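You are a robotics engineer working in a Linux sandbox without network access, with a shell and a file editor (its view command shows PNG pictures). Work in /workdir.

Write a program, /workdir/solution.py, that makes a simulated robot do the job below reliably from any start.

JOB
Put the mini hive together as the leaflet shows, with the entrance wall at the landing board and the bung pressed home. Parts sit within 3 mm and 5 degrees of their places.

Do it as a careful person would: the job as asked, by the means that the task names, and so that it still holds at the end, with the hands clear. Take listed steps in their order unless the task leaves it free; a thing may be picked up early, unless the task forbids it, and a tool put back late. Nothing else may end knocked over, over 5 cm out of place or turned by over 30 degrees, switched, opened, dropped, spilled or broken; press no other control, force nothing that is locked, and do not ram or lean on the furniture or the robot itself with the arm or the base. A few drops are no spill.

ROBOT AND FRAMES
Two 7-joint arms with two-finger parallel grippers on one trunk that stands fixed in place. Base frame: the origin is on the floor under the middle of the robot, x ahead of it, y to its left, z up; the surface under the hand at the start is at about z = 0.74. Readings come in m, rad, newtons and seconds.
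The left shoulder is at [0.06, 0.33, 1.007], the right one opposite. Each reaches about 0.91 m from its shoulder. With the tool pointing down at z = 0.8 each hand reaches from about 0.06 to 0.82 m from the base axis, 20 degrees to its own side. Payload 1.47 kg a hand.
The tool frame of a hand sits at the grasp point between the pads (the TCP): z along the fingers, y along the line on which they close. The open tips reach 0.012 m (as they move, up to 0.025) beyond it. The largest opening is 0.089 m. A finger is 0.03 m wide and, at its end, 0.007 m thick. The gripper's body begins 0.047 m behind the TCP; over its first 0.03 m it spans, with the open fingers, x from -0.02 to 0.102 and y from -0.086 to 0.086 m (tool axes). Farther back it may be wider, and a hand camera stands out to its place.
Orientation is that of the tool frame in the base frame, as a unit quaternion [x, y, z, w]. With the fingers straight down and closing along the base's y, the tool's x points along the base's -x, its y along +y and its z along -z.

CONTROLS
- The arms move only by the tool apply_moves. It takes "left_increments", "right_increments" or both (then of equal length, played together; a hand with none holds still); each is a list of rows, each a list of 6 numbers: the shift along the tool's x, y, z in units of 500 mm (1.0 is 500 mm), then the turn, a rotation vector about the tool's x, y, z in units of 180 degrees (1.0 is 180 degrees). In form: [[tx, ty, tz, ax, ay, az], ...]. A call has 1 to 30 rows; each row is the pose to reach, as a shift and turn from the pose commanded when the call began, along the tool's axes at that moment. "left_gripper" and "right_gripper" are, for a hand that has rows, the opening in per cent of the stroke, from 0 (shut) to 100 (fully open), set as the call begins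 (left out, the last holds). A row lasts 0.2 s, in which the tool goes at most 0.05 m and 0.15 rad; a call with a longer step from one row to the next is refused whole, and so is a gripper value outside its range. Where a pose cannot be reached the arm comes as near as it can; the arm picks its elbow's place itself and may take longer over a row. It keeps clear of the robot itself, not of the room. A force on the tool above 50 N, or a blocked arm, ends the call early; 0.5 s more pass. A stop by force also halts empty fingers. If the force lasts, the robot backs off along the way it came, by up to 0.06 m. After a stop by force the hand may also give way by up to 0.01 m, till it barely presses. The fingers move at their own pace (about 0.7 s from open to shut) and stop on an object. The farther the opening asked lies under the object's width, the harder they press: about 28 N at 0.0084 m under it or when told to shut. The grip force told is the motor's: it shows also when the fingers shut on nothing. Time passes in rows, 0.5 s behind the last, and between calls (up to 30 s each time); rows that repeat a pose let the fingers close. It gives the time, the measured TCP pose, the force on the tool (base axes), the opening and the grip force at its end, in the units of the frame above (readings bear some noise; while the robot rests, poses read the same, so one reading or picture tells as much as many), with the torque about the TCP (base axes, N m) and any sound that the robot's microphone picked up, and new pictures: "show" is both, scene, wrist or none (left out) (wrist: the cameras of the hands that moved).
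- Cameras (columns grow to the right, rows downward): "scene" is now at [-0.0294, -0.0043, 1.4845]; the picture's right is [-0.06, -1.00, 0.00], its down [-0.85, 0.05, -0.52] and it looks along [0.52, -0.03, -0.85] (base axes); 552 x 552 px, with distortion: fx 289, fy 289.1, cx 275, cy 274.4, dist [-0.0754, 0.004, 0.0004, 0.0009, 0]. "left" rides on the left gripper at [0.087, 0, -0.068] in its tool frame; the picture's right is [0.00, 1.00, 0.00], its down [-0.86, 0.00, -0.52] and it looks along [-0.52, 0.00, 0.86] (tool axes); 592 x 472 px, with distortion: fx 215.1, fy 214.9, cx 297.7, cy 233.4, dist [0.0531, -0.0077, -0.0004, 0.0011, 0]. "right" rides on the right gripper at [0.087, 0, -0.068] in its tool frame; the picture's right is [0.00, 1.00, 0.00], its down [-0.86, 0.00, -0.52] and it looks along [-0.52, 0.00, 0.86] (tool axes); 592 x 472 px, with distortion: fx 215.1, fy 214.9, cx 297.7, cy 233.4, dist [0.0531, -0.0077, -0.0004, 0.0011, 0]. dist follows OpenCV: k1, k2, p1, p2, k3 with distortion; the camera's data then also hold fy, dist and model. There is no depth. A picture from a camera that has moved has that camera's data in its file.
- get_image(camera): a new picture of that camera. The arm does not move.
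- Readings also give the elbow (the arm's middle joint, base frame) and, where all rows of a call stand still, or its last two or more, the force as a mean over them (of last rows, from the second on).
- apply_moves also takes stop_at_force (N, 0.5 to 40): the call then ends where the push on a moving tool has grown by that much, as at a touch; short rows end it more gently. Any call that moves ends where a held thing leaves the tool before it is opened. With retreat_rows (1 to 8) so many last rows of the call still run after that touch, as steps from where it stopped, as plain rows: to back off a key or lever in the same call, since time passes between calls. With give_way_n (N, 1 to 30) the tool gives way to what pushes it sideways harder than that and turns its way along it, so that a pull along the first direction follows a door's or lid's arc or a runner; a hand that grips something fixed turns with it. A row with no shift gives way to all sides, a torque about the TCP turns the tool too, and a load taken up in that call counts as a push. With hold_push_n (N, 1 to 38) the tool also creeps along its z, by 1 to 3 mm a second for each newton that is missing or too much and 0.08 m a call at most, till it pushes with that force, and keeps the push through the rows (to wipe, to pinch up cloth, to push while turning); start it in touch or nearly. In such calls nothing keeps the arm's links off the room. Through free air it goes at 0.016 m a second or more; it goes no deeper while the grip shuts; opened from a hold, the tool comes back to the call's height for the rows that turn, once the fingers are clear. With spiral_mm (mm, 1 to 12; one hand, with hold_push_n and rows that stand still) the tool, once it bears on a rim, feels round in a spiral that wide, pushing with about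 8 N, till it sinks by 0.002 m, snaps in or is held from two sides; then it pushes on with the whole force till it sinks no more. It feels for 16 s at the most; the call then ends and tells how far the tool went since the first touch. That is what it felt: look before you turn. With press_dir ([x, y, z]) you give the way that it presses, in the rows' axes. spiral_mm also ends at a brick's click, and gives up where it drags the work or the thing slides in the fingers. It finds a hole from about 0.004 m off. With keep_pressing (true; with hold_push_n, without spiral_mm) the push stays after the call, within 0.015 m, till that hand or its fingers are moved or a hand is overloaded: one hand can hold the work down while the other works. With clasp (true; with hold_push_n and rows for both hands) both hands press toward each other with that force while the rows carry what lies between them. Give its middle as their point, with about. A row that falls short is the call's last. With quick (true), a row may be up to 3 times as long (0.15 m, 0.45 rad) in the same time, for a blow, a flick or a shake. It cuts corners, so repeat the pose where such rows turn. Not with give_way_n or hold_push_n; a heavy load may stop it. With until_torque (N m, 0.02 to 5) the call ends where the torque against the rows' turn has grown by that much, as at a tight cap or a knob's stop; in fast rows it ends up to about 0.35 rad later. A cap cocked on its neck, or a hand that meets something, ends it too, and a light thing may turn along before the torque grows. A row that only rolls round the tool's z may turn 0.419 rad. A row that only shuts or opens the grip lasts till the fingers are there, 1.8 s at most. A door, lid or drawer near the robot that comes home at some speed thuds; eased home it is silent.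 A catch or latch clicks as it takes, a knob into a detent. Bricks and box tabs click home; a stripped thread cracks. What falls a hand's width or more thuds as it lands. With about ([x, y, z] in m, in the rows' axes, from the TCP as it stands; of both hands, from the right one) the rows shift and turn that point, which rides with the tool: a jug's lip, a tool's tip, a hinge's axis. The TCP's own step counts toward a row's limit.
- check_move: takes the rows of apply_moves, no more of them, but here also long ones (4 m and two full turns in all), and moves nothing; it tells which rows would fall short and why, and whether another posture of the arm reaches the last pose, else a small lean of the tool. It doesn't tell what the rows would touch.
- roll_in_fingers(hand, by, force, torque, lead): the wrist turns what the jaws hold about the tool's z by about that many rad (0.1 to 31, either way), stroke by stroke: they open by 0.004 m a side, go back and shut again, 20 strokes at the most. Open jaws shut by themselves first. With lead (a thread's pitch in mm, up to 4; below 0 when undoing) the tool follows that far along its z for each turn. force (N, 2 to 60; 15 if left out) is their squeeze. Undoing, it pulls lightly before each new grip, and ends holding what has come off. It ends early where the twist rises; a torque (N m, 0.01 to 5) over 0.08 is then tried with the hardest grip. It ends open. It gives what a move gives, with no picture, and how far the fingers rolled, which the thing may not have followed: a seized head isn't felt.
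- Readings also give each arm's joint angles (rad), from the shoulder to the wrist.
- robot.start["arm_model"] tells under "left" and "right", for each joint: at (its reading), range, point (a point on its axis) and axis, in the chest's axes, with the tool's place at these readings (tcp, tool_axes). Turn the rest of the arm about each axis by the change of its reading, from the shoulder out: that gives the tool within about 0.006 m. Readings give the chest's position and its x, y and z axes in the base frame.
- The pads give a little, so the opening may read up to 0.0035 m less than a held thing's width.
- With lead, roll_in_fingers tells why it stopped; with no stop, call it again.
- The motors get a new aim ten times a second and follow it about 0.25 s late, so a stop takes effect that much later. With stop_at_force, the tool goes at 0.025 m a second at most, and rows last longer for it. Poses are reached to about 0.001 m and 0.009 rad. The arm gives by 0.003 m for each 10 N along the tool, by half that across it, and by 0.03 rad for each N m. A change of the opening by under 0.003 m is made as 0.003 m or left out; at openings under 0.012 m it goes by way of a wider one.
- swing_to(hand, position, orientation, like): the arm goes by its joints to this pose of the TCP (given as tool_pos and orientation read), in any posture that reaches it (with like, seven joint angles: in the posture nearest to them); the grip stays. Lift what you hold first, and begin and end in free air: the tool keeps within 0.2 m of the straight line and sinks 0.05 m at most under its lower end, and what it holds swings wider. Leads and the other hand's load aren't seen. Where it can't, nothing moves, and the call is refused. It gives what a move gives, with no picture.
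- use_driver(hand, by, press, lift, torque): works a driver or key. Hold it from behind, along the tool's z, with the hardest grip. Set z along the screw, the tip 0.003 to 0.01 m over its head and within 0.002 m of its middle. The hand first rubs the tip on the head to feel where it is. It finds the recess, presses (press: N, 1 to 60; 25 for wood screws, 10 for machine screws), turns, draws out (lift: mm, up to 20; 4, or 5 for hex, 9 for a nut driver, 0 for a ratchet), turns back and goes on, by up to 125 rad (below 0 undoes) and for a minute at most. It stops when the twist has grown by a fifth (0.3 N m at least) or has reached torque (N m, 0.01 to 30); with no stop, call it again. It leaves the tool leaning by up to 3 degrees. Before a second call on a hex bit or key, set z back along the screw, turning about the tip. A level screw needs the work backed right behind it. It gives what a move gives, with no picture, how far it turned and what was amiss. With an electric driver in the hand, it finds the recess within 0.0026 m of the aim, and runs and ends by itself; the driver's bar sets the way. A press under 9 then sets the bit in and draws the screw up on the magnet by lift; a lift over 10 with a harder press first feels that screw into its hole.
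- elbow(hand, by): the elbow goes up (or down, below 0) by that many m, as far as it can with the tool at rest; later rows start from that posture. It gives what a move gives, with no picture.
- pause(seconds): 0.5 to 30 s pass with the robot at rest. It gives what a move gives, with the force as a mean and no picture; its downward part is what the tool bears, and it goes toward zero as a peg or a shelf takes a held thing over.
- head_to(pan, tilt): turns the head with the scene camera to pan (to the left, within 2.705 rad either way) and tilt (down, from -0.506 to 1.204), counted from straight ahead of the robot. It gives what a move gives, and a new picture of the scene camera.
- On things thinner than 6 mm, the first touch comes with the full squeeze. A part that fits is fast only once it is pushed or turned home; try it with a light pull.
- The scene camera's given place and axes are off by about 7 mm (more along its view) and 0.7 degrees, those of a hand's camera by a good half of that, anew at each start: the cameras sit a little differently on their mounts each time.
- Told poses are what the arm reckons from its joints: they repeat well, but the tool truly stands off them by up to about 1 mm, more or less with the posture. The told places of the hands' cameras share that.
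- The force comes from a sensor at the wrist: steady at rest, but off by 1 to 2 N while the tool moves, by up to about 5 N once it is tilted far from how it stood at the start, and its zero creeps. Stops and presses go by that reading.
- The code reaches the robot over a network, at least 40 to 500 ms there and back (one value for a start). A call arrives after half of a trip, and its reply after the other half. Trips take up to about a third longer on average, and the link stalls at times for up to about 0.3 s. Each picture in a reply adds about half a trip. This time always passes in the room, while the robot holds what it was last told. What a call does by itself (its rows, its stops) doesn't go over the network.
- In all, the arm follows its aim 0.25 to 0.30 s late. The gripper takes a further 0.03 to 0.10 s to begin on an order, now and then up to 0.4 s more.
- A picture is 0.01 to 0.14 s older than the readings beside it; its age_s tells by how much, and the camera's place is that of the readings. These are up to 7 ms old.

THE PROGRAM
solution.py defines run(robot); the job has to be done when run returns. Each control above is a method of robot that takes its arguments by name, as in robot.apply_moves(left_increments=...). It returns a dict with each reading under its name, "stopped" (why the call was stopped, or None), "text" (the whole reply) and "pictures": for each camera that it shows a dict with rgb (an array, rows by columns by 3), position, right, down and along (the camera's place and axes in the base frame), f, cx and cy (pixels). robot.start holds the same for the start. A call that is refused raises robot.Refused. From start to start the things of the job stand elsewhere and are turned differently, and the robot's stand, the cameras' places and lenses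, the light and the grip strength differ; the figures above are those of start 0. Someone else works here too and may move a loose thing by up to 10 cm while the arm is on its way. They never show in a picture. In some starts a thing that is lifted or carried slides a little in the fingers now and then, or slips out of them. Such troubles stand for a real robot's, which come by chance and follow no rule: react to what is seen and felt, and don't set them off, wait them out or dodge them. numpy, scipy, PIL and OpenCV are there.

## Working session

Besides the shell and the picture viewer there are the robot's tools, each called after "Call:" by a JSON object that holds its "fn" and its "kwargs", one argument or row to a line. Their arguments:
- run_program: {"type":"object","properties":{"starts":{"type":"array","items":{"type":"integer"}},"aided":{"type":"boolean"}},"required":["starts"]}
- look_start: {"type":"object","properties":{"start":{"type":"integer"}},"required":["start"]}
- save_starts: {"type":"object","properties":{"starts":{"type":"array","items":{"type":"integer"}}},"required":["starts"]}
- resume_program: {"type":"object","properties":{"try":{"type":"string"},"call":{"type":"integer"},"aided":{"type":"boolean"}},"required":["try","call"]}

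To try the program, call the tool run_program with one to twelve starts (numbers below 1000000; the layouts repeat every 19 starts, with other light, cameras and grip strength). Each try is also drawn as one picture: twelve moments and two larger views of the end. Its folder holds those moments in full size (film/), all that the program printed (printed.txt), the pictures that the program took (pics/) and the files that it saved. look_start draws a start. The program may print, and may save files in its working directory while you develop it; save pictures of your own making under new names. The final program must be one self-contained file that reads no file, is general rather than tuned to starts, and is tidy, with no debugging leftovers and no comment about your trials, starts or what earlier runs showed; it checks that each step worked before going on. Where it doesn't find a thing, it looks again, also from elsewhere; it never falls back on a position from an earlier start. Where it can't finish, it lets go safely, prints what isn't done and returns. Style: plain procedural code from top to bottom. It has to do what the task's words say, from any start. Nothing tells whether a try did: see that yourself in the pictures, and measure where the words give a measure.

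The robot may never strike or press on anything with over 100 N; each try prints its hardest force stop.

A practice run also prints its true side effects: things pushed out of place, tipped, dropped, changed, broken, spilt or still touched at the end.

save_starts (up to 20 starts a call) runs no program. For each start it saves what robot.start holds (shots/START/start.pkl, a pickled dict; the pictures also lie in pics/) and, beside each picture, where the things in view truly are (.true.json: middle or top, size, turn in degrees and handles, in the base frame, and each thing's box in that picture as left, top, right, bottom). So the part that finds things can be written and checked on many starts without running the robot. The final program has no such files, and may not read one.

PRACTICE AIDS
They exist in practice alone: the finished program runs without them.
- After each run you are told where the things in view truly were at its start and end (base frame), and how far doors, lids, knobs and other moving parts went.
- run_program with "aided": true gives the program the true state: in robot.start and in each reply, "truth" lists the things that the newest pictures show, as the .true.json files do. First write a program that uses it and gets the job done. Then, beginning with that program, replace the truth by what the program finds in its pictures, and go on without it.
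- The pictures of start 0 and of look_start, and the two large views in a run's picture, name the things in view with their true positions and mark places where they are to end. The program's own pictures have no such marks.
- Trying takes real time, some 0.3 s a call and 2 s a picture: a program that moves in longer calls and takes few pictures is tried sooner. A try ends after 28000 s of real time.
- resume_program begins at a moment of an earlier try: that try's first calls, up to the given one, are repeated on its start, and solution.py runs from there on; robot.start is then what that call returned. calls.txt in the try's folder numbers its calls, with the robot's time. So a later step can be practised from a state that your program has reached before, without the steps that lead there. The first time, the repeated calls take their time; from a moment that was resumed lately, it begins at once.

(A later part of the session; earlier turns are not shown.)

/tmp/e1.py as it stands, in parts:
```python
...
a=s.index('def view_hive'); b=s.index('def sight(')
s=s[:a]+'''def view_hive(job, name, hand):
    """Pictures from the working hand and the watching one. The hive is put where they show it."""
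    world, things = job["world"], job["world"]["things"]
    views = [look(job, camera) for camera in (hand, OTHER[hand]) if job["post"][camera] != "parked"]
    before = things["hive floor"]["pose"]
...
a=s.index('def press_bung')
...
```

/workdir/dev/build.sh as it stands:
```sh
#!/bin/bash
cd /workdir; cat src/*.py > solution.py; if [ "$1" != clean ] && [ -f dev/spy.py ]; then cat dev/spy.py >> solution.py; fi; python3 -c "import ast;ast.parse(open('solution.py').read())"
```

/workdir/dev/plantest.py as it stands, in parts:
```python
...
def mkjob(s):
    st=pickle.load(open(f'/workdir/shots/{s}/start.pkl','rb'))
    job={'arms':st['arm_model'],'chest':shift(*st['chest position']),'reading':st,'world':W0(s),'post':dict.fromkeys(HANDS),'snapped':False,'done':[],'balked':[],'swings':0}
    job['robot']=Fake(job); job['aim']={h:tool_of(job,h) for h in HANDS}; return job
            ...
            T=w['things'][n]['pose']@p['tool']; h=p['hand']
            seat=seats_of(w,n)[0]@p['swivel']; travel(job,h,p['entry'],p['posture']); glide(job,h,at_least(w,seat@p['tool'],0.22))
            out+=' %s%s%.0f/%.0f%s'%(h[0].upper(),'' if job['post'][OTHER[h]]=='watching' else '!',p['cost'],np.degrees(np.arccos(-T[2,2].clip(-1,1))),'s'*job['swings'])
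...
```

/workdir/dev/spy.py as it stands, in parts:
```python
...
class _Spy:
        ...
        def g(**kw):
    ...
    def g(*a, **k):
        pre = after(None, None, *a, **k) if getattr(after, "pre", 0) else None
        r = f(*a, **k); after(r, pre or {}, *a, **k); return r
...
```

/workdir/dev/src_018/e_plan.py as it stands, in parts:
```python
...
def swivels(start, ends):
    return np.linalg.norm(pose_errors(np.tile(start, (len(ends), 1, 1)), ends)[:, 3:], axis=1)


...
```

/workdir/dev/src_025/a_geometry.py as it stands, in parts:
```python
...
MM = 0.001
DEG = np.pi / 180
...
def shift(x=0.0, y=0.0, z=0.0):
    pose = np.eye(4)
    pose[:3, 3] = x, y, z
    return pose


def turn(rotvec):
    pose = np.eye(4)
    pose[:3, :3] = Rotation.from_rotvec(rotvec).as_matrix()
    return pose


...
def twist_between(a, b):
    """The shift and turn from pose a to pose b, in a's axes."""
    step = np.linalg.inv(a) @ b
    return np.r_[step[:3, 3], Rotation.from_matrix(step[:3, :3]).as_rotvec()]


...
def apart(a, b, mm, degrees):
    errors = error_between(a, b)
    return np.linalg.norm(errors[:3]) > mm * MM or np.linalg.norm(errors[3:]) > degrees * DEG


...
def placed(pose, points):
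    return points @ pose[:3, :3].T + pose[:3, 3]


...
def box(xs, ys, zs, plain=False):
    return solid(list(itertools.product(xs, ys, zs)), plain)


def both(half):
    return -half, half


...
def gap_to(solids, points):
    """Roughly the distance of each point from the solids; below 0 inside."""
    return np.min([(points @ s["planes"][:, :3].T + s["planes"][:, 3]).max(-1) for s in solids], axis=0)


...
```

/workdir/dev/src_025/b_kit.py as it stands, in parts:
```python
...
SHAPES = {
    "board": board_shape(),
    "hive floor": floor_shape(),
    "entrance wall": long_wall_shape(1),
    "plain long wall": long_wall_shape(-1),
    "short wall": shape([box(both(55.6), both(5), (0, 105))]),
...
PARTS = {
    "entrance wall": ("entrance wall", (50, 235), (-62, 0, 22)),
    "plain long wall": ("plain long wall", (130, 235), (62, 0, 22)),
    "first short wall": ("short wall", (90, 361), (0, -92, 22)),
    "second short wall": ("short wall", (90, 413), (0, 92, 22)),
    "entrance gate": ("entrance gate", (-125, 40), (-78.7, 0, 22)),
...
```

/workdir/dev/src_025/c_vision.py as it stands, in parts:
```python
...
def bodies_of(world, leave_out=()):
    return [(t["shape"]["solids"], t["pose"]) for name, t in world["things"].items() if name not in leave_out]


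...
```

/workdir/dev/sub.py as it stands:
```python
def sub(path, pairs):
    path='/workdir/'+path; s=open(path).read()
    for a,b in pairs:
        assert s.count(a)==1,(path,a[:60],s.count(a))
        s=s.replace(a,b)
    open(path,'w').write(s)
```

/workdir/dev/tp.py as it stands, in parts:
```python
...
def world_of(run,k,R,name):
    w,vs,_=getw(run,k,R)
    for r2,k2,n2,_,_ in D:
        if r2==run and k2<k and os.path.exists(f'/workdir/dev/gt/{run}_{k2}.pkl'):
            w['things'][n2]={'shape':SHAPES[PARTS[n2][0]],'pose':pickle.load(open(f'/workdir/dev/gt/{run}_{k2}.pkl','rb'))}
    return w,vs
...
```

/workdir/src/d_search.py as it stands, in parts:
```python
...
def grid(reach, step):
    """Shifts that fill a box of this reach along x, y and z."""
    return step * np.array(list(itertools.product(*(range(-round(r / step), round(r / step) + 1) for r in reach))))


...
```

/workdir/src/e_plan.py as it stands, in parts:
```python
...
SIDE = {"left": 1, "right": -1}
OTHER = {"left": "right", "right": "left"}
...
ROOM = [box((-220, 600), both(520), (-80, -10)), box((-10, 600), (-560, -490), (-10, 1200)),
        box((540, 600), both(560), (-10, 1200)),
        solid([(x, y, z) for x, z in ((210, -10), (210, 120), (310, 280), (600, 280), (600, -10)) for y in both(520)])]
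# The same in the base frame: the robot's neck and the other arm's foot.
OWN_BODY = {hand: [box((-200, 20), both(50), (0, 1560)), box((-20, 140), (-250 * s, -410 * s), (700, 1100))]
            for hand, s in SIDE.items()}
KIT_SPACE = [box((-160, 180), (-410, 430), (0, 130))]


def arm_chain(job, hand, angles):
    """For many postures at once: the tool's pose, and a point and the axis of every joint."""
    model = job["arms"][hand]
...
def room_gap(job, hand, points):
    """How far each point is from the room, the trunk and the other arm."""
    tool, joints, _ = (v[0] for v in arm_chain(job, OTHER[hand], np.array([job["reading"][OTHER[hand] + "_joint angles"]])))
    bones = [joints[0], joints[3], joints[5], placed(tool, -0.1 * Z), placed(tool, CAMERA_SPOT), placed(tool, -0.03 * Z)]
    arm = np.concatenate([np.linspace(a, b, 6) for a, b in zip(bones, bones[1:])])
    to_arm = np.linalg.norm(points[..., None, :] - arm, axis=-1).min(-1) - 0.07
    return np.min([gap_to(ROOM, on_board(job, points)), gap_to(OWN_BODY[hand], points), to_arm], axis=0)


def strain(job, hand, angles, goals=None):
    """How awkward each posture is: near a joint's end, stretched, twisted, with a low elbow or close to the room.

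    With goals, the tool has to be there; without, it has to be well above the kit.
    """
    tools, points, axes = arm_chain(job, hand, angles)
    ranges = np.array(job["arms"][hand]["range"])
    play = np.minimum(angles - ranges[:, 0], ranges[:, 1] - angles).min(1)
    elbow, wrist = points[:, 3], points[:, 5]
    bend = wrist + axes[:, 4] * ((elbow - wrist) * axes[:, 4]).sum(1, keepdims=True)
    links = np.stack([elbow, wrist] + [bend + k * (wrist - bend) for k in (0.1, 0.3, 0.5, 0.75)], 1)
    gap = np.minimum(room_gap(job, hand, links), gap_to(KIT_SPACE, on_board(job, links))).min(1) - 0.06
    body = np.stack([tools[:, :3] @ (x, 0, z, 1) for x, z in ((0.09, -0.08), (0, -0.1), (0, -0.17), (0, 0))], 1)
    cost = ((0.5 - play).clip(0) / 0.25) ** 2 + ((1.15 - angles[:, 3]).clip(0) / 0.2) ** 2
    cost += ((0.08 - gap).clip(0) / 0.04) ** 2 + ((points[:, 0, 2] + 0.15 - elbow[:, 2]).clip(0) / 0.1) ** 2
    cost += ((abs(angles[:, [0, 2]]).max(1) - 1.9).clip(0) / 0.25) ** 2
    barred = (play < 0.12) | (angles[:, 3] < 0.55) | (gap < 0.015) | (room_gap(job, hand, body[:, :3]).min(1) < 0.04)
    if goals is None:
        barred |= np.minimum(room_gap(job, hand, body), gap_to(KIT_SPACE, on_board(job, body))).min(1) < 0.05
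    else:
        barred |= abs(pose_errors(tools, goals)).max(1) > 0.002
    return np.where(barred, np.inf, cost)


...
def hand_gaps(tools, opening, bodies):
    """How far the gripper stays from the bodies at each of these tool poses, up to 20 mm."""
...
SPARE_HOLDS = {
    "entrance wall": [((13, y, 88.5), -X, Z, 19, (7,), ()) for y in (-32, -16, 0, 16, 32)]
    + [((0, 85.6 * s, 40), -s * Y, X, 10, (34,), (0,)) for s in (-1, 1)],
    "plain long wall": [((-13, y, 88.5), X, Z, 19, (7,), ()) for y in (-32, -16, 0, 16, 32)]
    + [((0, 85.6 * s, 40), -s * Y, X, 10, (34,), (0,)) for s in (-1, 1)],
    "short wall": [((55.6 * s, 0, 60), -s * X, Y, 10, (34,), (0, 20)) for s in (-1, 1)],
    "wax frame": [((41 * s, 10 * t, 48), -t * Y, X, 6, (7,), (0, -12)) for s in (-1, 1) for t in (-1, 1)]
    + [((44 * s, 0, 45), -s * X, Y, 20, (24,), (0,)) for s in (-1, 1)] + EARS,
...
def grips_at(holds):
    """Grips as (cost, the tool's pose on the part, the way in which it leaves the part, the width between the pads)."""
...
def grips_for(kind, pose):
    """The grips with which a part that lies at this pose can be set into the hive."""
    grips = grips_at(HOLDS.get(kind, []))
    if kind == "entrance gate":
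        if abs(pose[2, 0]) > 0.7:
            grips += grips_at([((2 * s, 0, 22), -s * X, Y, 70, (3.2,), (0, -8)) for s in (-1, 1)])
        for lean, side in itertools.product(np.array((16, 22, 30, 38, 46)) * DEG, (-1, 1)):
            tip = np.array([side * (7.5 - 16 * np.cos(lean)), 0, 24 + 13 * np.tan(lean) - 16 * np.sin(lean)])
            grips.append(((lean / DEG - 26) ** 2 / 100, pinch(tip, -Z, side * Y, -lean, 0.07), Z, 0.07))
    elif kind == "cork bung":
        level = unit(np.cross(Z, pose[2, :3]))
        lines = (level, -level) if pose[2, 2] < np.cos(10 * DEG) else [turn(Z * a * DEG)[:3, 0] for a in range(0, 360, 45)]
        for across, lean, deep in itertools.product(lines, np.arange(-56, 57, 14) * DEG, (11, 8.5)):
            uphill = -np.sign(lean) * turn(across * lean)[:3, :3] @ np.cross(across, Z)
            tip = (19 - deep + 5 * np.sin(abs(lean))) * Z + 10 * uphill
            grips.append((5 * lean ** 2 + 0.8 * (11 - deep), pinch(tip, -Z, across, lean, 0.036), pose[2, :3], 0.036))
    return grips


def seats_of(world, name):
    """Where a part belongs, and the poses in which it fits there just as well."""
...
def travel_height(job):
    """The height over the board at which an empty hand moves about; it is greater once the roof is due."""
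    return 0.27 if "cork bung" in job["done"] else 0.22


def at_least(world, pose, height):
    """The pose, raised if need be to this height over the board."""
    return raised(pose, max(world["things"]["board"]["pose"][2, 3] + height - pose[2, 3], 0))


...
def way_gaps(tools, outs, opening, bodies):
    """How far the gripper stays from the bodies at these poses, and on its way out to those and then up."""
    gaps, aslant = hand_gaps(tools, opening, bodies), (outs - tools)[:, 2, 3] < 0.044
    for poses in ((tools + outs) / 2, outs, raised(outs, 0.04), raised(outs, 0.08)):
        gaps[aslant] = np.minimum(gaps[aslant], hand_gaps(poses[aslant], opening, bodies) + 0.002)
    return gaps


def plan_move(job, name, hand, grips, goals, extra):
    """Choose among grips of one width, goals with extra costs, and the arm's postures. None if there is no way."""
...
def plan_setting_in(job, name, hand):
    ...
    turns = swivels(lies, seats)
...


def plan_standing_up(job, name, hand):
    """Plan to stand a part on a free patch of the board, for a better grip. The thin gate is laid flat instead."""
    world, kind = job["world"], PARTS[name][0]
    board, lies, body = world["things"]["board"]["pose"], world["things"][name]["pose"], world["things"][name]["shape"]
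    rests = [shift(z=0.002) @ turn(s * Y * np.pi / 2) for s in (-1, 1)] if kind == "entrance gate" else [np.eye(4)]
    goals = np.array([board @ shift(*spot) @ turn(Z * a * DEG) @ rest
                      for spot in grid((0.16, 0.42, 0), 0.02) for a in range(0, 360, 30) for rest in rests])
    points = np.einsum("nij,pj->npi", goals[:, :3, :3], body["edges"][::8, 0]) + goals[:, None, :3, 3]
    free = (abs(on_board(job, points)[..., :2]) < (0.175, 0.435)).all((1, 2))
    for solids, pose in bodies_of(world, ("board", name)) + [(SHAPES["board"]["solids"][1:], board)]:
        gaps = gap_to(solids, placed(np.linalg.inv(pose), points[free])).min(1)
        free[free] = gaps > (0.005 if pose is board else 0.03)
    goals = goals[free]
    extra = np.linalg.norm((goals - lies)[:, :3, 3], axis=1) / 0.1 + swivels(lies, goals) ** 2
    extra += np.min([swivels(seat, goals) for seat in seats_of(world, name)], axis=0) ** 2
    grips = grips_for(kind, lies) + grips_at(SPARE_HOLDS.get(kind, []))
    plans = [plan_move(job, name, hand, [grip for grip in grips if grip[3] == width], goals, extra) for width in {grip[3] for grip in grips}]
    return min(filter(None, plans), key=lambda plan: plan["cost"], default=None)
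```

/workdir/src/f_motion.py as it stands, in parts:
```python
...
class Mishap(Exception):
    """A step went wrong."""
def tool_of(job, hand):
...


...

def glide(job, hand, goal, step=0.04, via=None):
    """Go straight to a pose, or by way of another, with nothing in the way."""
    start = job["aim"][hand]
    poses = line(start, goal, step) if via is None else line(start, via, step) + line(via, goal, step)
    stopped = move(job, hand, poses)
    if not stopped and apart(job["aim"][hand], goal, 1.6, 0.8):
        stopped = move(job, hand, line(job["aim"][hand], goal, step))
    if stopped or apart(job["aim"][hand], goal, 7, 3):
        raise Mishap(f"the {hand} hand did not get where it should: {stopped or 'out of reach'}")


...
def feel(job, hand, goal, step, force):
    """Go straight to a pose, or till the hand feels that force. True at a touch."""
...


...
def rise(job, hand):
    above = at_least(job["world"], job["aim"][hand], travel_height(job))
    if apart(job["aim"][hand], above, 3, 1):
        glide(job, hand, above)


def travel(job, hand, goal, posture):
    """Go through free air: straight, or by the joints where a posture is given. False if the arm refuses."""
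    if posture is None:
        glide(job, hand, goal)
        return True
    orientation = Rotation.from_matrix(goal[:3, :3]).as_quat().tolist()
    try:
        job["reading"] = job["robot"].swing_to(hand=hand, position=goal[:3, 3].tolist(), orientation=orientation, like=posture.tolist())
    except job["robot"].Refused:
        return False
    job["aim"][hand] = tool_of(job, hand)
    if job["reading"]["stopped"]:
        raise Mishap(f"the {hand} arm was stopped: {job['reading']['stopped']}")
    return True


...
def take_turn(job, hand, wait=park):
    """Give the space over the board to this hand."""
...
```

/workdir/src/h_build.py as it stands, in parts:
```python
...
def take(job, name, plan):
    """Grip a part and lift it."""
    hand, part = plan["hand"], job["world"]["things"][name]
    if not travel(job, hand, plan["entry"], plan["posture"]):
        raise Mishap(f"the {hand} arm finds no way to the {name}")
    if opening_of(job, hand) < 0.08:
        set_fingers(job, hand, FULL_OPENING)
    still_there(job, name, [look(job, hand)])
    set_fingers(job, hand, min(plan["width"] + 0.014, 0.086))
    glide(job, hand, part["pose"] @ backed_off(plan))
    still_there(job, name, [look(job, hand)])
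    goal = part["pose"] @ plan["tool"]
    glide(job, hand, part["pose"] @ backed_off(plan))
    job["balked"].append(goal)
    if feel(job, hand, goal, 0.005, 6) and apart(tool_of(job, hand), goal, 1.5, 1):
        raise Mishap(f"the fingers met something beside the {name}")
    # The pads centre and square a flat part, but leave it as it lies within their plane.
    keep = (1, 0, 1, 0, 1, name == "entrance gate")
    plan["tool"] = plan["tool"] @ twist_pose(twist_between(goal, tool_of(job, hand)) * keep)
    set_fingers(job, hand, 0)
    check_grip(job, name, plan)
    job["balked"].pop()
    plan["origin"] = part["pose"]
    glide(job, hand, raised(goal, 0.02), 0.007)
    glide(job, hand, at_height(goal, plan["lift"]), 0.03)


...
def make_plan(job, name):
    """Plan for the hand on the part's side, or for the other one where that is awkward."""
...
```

View /workdir/runs/026_start60/film.png

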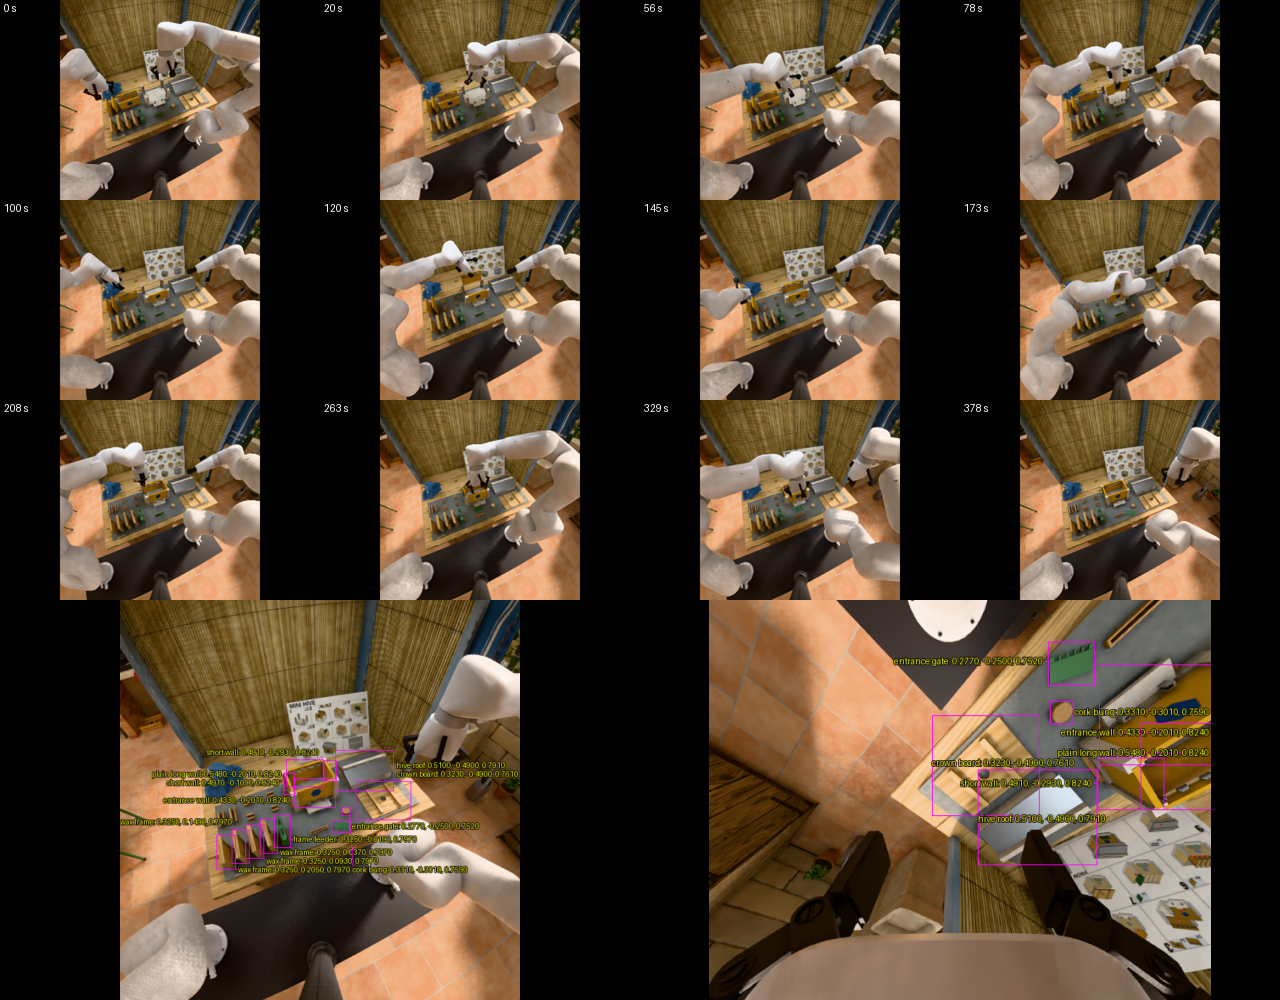

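```bash
cd /workdir; cat > /tmp/p7.py <<'EOF'
import sys; sys.path.insert(0,'/workdir/dev')
from sub import sub
sub('src/f_motion.py',[
('''def glide(job, hand, goal, step=0.04, via=None):
    """Go straight to a pose, or by way of another, with nothing in the way."""
''','''def reach_for(job, hand, goal, step=0.04, via=None):
    """Go straight to a pose, or by way of another, with nothing in the way. False if the arm falls short."""
'''),
('''    if stopped or apart(job["aim"][hand], goal, 7, 3):
        raise Mishap(f"the {hand} hand did not get where it should: {stopped or 'out of reach'}")
''','''    if stopped:
        raise Mishap(f"the {hand} hand was {stopped}")
    return not apart(job["aim"][hand], goal, 7, 3)


def glide(job, hand, goal, step=0.04, via=None):
    if not reach_for(job, hand, goal, step, via):
        raise Mishap(f"the {hand} arm falls short of its goal")
'''),
('''False if the arm refuses."""
    if posture is None:
        glide(job, hand, goal)
        return True
''','''False if the arm cannot."""
    if posture is None:
        return reach_for(job, hand, goal)
'''),
('''    above = at_least(job["world"], job["aim"][hand], travel_height(job))
    if apart(job["aim"][hand], above, 3, 1):
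        glide(job, hand, above)
''','''    above = at_least(job["world"], job["aim"][hand], travel_height(job))
    if apart(job["aim"][hand], above, 3, 1):
        reach_for(job, hand, above)
'''),
])
sub('src/h_build.py',[
('''    if feel(job, hand, goal, 0.005, 6) and apart(tool_of(job, hand), goal, 1.5, 1):
        raise Mishap(f"the fingers met something beside the {name}")
''','''    feel(job, hand, goal, 0.005, 6)
    if apart(tool_of(job, hand), goal, 2.5, 1.5):
        raise Mishap(f"the fingers do not get round the {name}")
'''),
])
sub('src/e_plan.py',[
('''# The same in the base frame: the robot's neck and the other arm's foot.
OWN_BODY = {hand: [box((-200, 20), both(50), (0, 1560)), box((-20, 140), (-250 * s, -410 * s), (700, 1100))]
            for hand, s in SIDE.items()}
KIT_SPACE = [box((-160, 180), (-410, 430), (0, 130))]
''','''KIT_SPACE = [box((-160, 180), (-410, 430), (0, 130))]
# The same in the base frame: the robot's neck and the foot of each arm.
NECK = [box((-200, 20), both(50), (0, 1560))]
FOOT = {hand: [box((-20, 140), (250 * s, 410 * s), (700, 1100))] for hand, s in SIDE.items()}
'''),
('gap_to(OWN_BODY[hand], points)','gap_to(NECK + FOOT[OTHER[hand]], points)'),
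('''    barred = (play < 0.12) | (angles[:, 3] < 0.55) | (gap < 0.015) | (room_gap(job, hand, body[:, :3]).min(1) < 0.04)
''','''    barred = (play < 0.12) | (angles[:, 3] < 0.55) | (gap < 0.015)
    barred |= np.minimum(room_gap(job, hand, body), gap_to(FOOT[hand], body))[:, :3].min(1) < 0.04
'''),
('''def plan_standing_up(''','''def handy_rests(job, name, hand, rests):
    """The first few of these poses from which this hand could set a part in."""
    part, tried, handy = job["world"]["things"][name], [], []
    lies = part["pose"]
    for k, rest in enumerate(rests):
        if len(handy) < 5 and len(tried) < 60 and all(apart(rest, other, 80, 20) for other in tried):
            tried.append(rest)
            part["pose"] = rest
            plan = plan_setting_in(job, name, hand)
            handy += [k] if plan and plan["cost"] < 16 else []
    part["pose"] = lies
    return handy


def plan_standing_up('''),
('''    grips = grips_for(kind, lies) + grips_at(SPARE_HOLDS.get(kind, []))
''','''    if kind == "entrance gate":
        order = extra.argsort()
        handy = order[handy_rests(job, name, hand, goals[order])]
        goals, extra = goals[handy], extra[handy]
    grips = grips_for(kind, lies) + grips_at(SPARE_HOLDS.get(kind, []))
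'''),
])
EOF
python3 /tmp/p7.py; cd dev;  export OMP_NUM_THREADS=1 OPENBLAS_NUM_THREADS=1; cat > gplan.py <<'EOF'
from plantest import *
from multiprocessing import Pool
def case(a):
    s,x,y,yaw=a
    job=mkjob(s); w=job['world']; name='entrance gate'
    for n in PARTS:
        if n==name: break
        w['things'][n]['pose']=seats_of(w,n)[0]
    take_turn(job,'left'); b=w['things']['board']['pose']; t0=time.time(); out='%d %s:'%(s,a[1:])
    w['things'][name]['pose']=b@shift(x*MM,y*MM,0.002)@turn(Z*yaw*DEG)@turn(-Y*np.pi/2)@shift(z=-0.02)
    for _ in range(3):
        try: p=make_plan(job,name)
        except Mishap as m: out+=' NONE'; break
        out+=' | %s %s c%.0f'%(p['hand'],'hive' if p['to hive'] else np.round(twist_between(b,p['goal'])[:2]*1e3),p['cost'])
        if p['to hive']: break
        w['things'][name]['pose']=p['goal']
    return out+' %.0fs'%(time.time()-t0)
if __name__=='__main__':
    rng=np.random.default_rng(1)
    C=[(3,-66,27,-170)]+[(int(rng.integers(19)),int(rng.uniform(-100,-70)),int(rng.uniform(-40,60)),int(rng.uniform(0,360))) for _ in range(11)]
    with Pool(2) as P:
        for o in P.imap(case,C): print(o,flush=True)
EOF
python3 gplan.py
```

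```text
3 (-66, 27, -170): NONE 81s
8 (-71, -25, 341): | right hive c14 4s
9 (-90, 2, 297): | right [-100.  -40.] c14 | right hive c12 84s
4 (-83, -37, 271): NONE 70s
7 (-83, -7, 283): NONE 58s
2 (-86, -26, 145): | left [-120.  -20.] c8 | right hive c10 20s
5 (-93, -13, 270): NONE 49s
1 (-85, 58, 346): | left hive c19 4s
5 (-78, 14, 99): NONE 55s
13 (-70, 11, 41): NONE 96s
3 (-81, 37, 220): NONE 83s
14 (-98, 12, 165): | right [-120.  -20.] c8 | right hive c10 33s
```

```bash
cd /workdir/dev;  export OMP_NUM_THREADS=1 OPENBLAS_NUM_THREADS=1; cat > gplan2.py <<'EOF'
from plantest import *
import T as TT
from multiprocessing import Pool
_h=TT.handy_rests; _p=TT.plan_setting_in; LOG=[]
def hr(job,name,hand,rests):
    LOG.append('\n   %s n%d:'%(hand,len(rests))); r=_h(job,name,hand,rests); LOG.append(' handy %d'%len(r)); return r
def ps(job,name,hand):
    r=_p(job,name,hand); b=job['world']['things']['board']['pose']; p=job['world']['things'][name]['pose']
    if r: LOG.append(' %s@%.0f c%.0f'%(np.round(twist_between(b,p)[:2]*1e3).astype(int),np.degrees(np.arctan2(p[1,2],p[0,2])),r['cost']))
    else: LOG.append('.')
    return r
TT.handy_rests=hr; TT.plan_setting_in=ps
def case(a):
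    s,x,y,yaw=a; LOG.clear()
    job=mkjob(s); w=job['world']; name='entrance gate'
    for n in PARTS:
        if n==name: break
        w['things'][n]['pose']=seats_of(w,n)[0]
    take_turn(job,'left'); b=w['things']['board']['pose']
    lies=w['things'][name]['pose']=b@shift(x*MM,y*MM,0.002)@turn(Z*yaw*DEG)@turn(-Y*np.pi/2)@shift(z=-0.02)
    G=grips_for(name,lies); tools=np.array([g[1] for g in G]); outs=np.array([shift(*0.045*g[2])@g[1] for g in G])
    clear=way_gaps(lies@tools,lies@outs,0.084,bodies_of(w,[name]))
    try: p=make_plan(job,name)
    except Mishap: p=None
    return '%s clear grips %d best %.1f plan %s'%(a,(clear>0.0005).sum(),clear.max()*1e3,bool(p))+''.join(LOG)
if __name__=='__main__':
    with Pool(2) as P:
        for o in P.imap(case,[(3,-66,27,-170),(4,-83,-37,271),(5,-93,-13,270),(3,-81,37,220)]): print(o,flush=True)
EOF
python3 gplan2.py
```

```text
(3, -66, 27, -170) clear grips 13 best 4.1 plan False...
   right n173:............................................................ handy 0
   left n173:... [-20 260]@-0 c10. [  0 220]@-30 c12.. [-20 340]@-0 c8. [  0 340]@30 c9 [ 20 220]@60 c10 handy 5
(4, -83, -37, 271) clear grips 0 best -2.8 plan False...
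   left n169: [-100  -40]@120 c14. [ 20 220]@60 c11.... [140 220]@120 c15 [ 20 200]@90 c13.. [-100    0]@-150 c13 handy 5
   right n169: [-100  -40]@120 c11.......... [-100    0]@-150 c18..... [120 240]@180 c18..... [-140  -20]@-60 c9.... [-140  -20]@-60 c9.. [-100  120]@-120 c12......................... handy 4
(5, -93, -13, 270) clear grips 0 best -2.8 plan False...
   left n223: [-100  -40]@120 c14 [-140  -60]@60 c10. [ -80 -120]@150 c17 [ -80 -140]@120 c15..... [ -60 -120]@180 c15 [ 20 220]@60 c11 handy 5
   right n223: [-100  -40]@120 c11 [-140  -60]@60 c8. [ -80 -120]@150 c12 [ -80 -140]@120 c10. [-80 -40]@180 c20... [ -60 -120]@180 c19....... [-100  -40]@-150 c29....... [120 240]@180 c18..... [-120  -20]@-120 c12 handy 5
(3, -81, 37, 220) clear grips 0 best 0.2 plan False...
   right n173:............................................................ handy 0
   left n173:.... [-20 260]@-0 c10 [ 20 220]@60 c10.. [-100  -40]@120 c21 [  0 340]@30 c9 [-20 340]@-0 c8. [  0 220]@-30 c12 handy 5
```

```bash
cd /workdir/dev;  export OMP_NUM_THREADS=1 OPENBLAS_NUM_THREADS=1; cat > gplan3.py <<'EOF'
from plantest import *
job=mkjob(3); w=job['world']; name='entrance gate'
for n in PARTS:
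    if n==name: break
    w['things'][n]['pose']=seats_of(w,n)[0]
take_turn(job,'left'); b=w['things']['board']['pose']
lies=w['things'][name]['pose']=b@shift(-66*MM,27*MM,0.002)@turn(Z*-170*DEG)@turn(-Y*np.pi/2)@shift(z=-0.02)
G=grips_for(name,lies); tools=np.array([g[1] for g in G]); outs=np.array([shift(*0.045*g[2])@g[1] for g in G])
others=bodies_of(w,[name])+[(ROOM,b)]
clear=way_gaps(lies@tools,lies@outs,0.084,others); own=hand_gaps(tools,0.078,[(SHAPES[name]['solids'],np.eye(4))])
for k in np.flatnonzero(clear>0.0005): print(k,'cost %.1f'%G[k][0],(lies@tools[k])[:3,2].round(2),(lies@tools[k])[:3,0].round(2),'clear %.1f own %.1f'%(clear[k]*1e3,own[k]*1e3))
EOF
python3 gplan3.py
```

```text
68 cost 1.4 [ 0.4   0.07 -0.91] [-0.9  -0.16 -0.41] clear 0.9 own 4.0
76 cost 2.9 [ 0.55  0.1  -0.83] [-0.82 -0.14 -0.56] clear 2.9 own 4.0
78 cost 2.9 [ 0.55  0.1  -0.83] [0.82 0.14 0.56] clear 2.9 own 4.0
84 cost 4.6 [ 0.67  0.12 -0.73] [-0.72 -0.13 -0.68] clear 2.7 own 4.0
85 cost 4.8 [ 0.67  0.12 -0.73] [-0.72 -0.13 -0.68] clear 0.9 own 4.0
86 cost 4.6 [ 0.67  0.12 -0.73] [0.72 0.13 0.68] clear 4.1 own 4.0
87 cost 4.8 [ 0.67  0.12 -0.73] [0.72 0.13 0.68] clear 1.2 own 4.0
94 cost 6.5 [ 0.77  0.13 -0.63] [0.62 0.11 0.78] clear 3.6 own 4.0
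95 cost 6.7 [ 0.77  0.13 -0.63] [0.62 0.11 0.78] clear 3.4 own 4.0
102 cost 8.4 [ 0.84  0.15 -0.53] [0.52 0.09 0.85] clear 3.2 own 4.0
103 cost 8.6 [ 0.84  0.15 -0.53] [0.52 0.09 0.85] clear 3.2 own 4.0
110 cost 10.6 [ 0.89  0.16 -0.42] [0.42 0.07 0.91] clear 2.7 own 4.0
111 cost 10.8 [ 0.89  0.16 -0.42] [0.42 0.07 0.91] clear 2.7 own 4.0
```

```bash
cd /workdir; cat > /tmp/p8.py <<'EOF'
import sys; sys.path.insert(0,'/workdir/dev')
from sub import sub
s=open('/workdir/src/e_plan.py').read()
a=s.index('def handy_rests(')
s=s[:a]+'''def free_rests(world, name):
    """The poses in which a part can stand on a free patch of the board. The thin gate lies flat instead."""
    board, edges = world["things"]["board"]["pose"], world["things"][name]["shape"]["edges"]
    sides = [shift(z=0.002) @ turn(s * Y * np.pi / 2) for s in (-1, 1)] if name == "entrance gate" else [np.eye(4)]
    rests = np.array([shift(*spot) @ turn(Z * a * DEG) @ side
                      for spot in grid((0.16, 0.42, 0), 0.02) for a in range(0, 360, 30) for side in sides])
    points = np.einsum("nij,pj->npi", rests[:, :3, :3], edges[::8, 0]) + rests[:, None, :3, 3]
    free = (abs(points[..., :2]) < (0.175, 0.435)).all((1, 2))
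    free[free] = gap_to(SHAPES["board"]["solids"][1:], points[free]).min(1) > 0.005
    for solids, pose in bodies_of(world, ("board", name)):
        free[free] = gap_to(solids, placed(np.linalg.inv(pose) @ board, points[free])).min(1) > 0.03
    return board @ rests[free]


def plan_standing_up(job, name, hand):
    """Plan to put a part down on the board in such a way that this hand can then set it in."""
    world, kind, part = job["world"], PARTS[name][0], job["world"]["things"][name]
    lies, rests = part["pose"], free_rests(world, name)
    grips = grips_for(kind, lies) + grips_at(SPARE_HOLDS.get(kind, []))
    extra = np.linalg.norm((rests - lies)[:, :3, 3], axis=1) / 0.1 + swivels(lies, rests) ** 2
    extra += np.min([swivels(seat, rests) for seat in seats_of(world, name)], axis=0) ** 2
    for _ in range(30):
        plans = [plan_move(job, name, hand, [grip for grip in grips if grip[3] == width], rests, extra) for width in {grip[3] for grip in grips}]
        plan = min(filter(None, plans), key=lambda plan: plan["cost"], default=None)
        if not plan:
            break
        part["pose"] = plan["goal"]
        onward, part["pose"] = plan_setting_in(job, name, hand), lies
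        if onward and onward["cost"] < 18:
            return plan
        unlike = (np.linalg.norm((rests - plan["goal"])[:, :3, 3], axis=1) > 0.06) | (swivels(plan["goal"], rests) > 0.3)
        rests, extra = rests[unlike], extra[unlike]
    return None
'''
open('/workdir/src/e_plan.py','w').write(s)
sub('src/e_plan.py',[
('''    "wax frame": [((41 * s''','''    "entrance gate": [((2 * s, y, 20), -s * X, Z, 40, (3.2,), (0,)) for s in (-1, 1) for y in (-18, 0, 18)],
    "wax frame": [((41 * s'''),
('''(-s * X, Y, 70,''' if False else '''Z, 0.07))''','''Z, 70 * MM))'''),
])
sub('dev/gplan.py',[("C=[(3,-66,27,-170)]","C=[(3,-66,27,-170),(3,-76,27,-170)]")])
EOF
python3 /tmp/p8.py; cd dev;  export OMP_NUM_THREADS=1 OPENBLAS_NUM_THREADS=1; python3 gplan.py
```

```text
3 (-66, 27, -170): | left [  0. 380.] c13 | left hive c8 96s
3 (-76, 27, -170): | left [-20. 320.] c11 | left hive c10 164s
8 (-71, -25, 341): | right hive c14 3s
9 (-90, 2, 297): | left [-100.  -60.] c7 | right hive c12 26s
4 (-83, -37, 271): | right [-100.  -40.] c10 | right hive c11 42s
7 (-83, -7, 283): | right [-100.  -60.] c9 | right hive c13 59s
2 (-86, -26, 145): | left [-120.  -20.] c7 | right hive c10 57s
5 (-93, -13, 270): | left [-140.  -60.] c8 | right hive c8 17s
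1 (-85, 58, 346): | left hive c19 5s
5 (-78, 14, 99): | right [-120.  -20.] c8 | right hive c10 22s
13 (-70, 11, 41): | left [ 80. 220.] c13 | left hive c13 311s
3 (-81, 37, 220): | left [ 20. 220.] c11 | left hive c10 218s
14 (-98, 12, 165): | right [-160.  -40.] c8 | right hive c9 41s
```

```bash
cd /workdir; dev/build.sh; cd dev; export OMP_NUM_THREADS=1 OPENBLAS_NUM_THREADS=1; sed -i "s/seat=seats_of(w,n)\[0\]@p\['swivel'\]/seat=p['goal']/" plantest.py; tail -4 plantest.py; (python3 plantest.py 0 1 2 3 4 5 6 7 8 9 > /tmp/pa.txt 2>&1 &  python3 plantest.py 10 11 12 13 14 15 16 17 18 > /tmp/pb.txt 2>&1; wait); cat /tmp/pa.txt /tmp/pb.txt
```

```text
            seat=p['goal']; travel(job,h,p['entry'],p['posture']); glide(job,h,at_least(w,seat@p['tool'],0.22))
            out+=' %s%s%.0f/%.0f%s'%(h[0].upper(),'' if job['post'][OTHER[h]]=='watching' else '!',p['cost'],np.degrees(np.arccos(-T[2,2].clip(-1,1))),'s'*job['swings'])
        w['things'][n]['pose']=seats_of(w,n)[0]
    print(out,'%.0fs'%(time.time()-t0),flush=True)
 0 [ 0.42 -0.05]  L0/0 L0/0 L1/0 L0/0 L2/22 L3/12 L3/12 L3/12 L3/12 L4/0s R2/12 L!9/27s R1/0s 17s
 1 [ 0.42 -0.2 ]  L1/0 L2/24 L6/34 L0/0 L3/22s L4/0 L3/12 L3/12 L6/24s L7/34 R2/0 R4/14 R0/0 13s
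 2 [ 0.47 -0.05]  L1/12 L1/12 L2/12 L1/0 L2/22 L3/0 L2/0 L2/0 L4/0s L3/12 R1/0 R3/14 R1/0 18s
 3 [ 0.42 -0.2 ]  L1/0 L2/24 L6/43 L0/0 L3/22s L3/0 L3/12 L3/12 L6/24s L7/34 R2/0 R3/0 R0/0 14s
 4 [ 0.57 -0.15]  L2/24 R!8/43s R!8/43s L1/12 L2/22 L4/24 L4/24 L5/24 L7/34s L8/43 R1/0 R3/0 R0/0 14s
 5 [ 0.57 -0.1 ]  L1/12 L7/43 L5/34 L1/12 L2/22 L3/12 L3/12 L4/24 L4/24 L6/34 R1/0 R3/0 R0/0 12s
 6 [ 0.42 -0.2 ]  L1/0 L2/24 L6/34 L1/0 L2/22 L3/0 L3/12 L3/12 L4/24 L6/34 R2/0s R4/14 R1/0 11s
 7 [ 0.52 -0.2 ]  L2/24 L7/43 R!4/24s L1/12 L3/22s L5/24 L4/24 L5/34 R!2/0 R!3/0 R1/0 R4/14 R0/0 14s
 8 [ 0.47 -0.15]  L0/0 L2/24 L4/34 L0/0 L3/22s L3/0 L3/12 L3/12 L5/12 L6/24 R2/0s R3/0 R0/0 12s
 9 [ 0.47 -0.2 ]  L1/12 L3/34 L9/43 L1/12 L3/22s L4/12 L3/12 L4/24 L6/24 R!4/0 R!1/0 R!5/21 R!1/0 14s
10 [ 0.57 -0.2 ]  L3/34 R!6/34s R!4/34s L2/24 L3/30s L5/24 L5/34 L8/34 R!2/0 R!3/0 R1/0 R6/14 R1/0 16s
11 [ 0.52 -0.1 ]  L0/0 L3/34 L5/24s L0/0 L3/22s L3/0 L3/12 L2/12 L3/12 L5/24 R2/0s R3/14 R1/0 16s
12 [ 0.47 -0.2 ]  L1/12 L3/34 L9/43 L1/12 L3/22s L4/12 L3/12 L4/24 L7/24s L8/34 R2/0 R3/0 R1/0 17s
13 [ 0.42 -0.2 ]  L1/0 L2/24 L6/34 L0/0 L3/22s L4/0 L3/12 L3/12 L6/24s L7/34 R2/0 R5/28 R1/0 12s
14 [ 0.62 -0.1 ]  L2/24 L!23/58s L8/43 L2/12 L2/22 L5/24 L4/24 L5/24 L6/34 L8/43 R1/12 R3/14 R5/12 13s
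15 [ 0.47 -0.15]  L0/0 L2/24 L4/34 L0/0 L2/22 L3/0 L3/12 L3/12 L4/24 L5/24 R1/0 R3/0 R0/0 11s
16 [ 0.52 -0.15]  L1/12 L5/34 L7/34 L1/12 L3/22s L4/12 L3/12 L4/24 L4/24 L7/34 R1/0 R7/8 R0/0 13s
17 [ 0.47 -0.15]  L0/0 L2/24 L4/34 L0/0 L2/22 L3/0 L3/12 L3/12 L4/24 L6/24 R1/0 R3/0 R0/0 11s
18 [ 0.57 -0.1 ]  L1/12s L7/43 L6/34 L1/12 L3/22s L4/12 L3/12 L4/24 L5/24 L7/34s R1/0 R3/0 R0/0 12s
```

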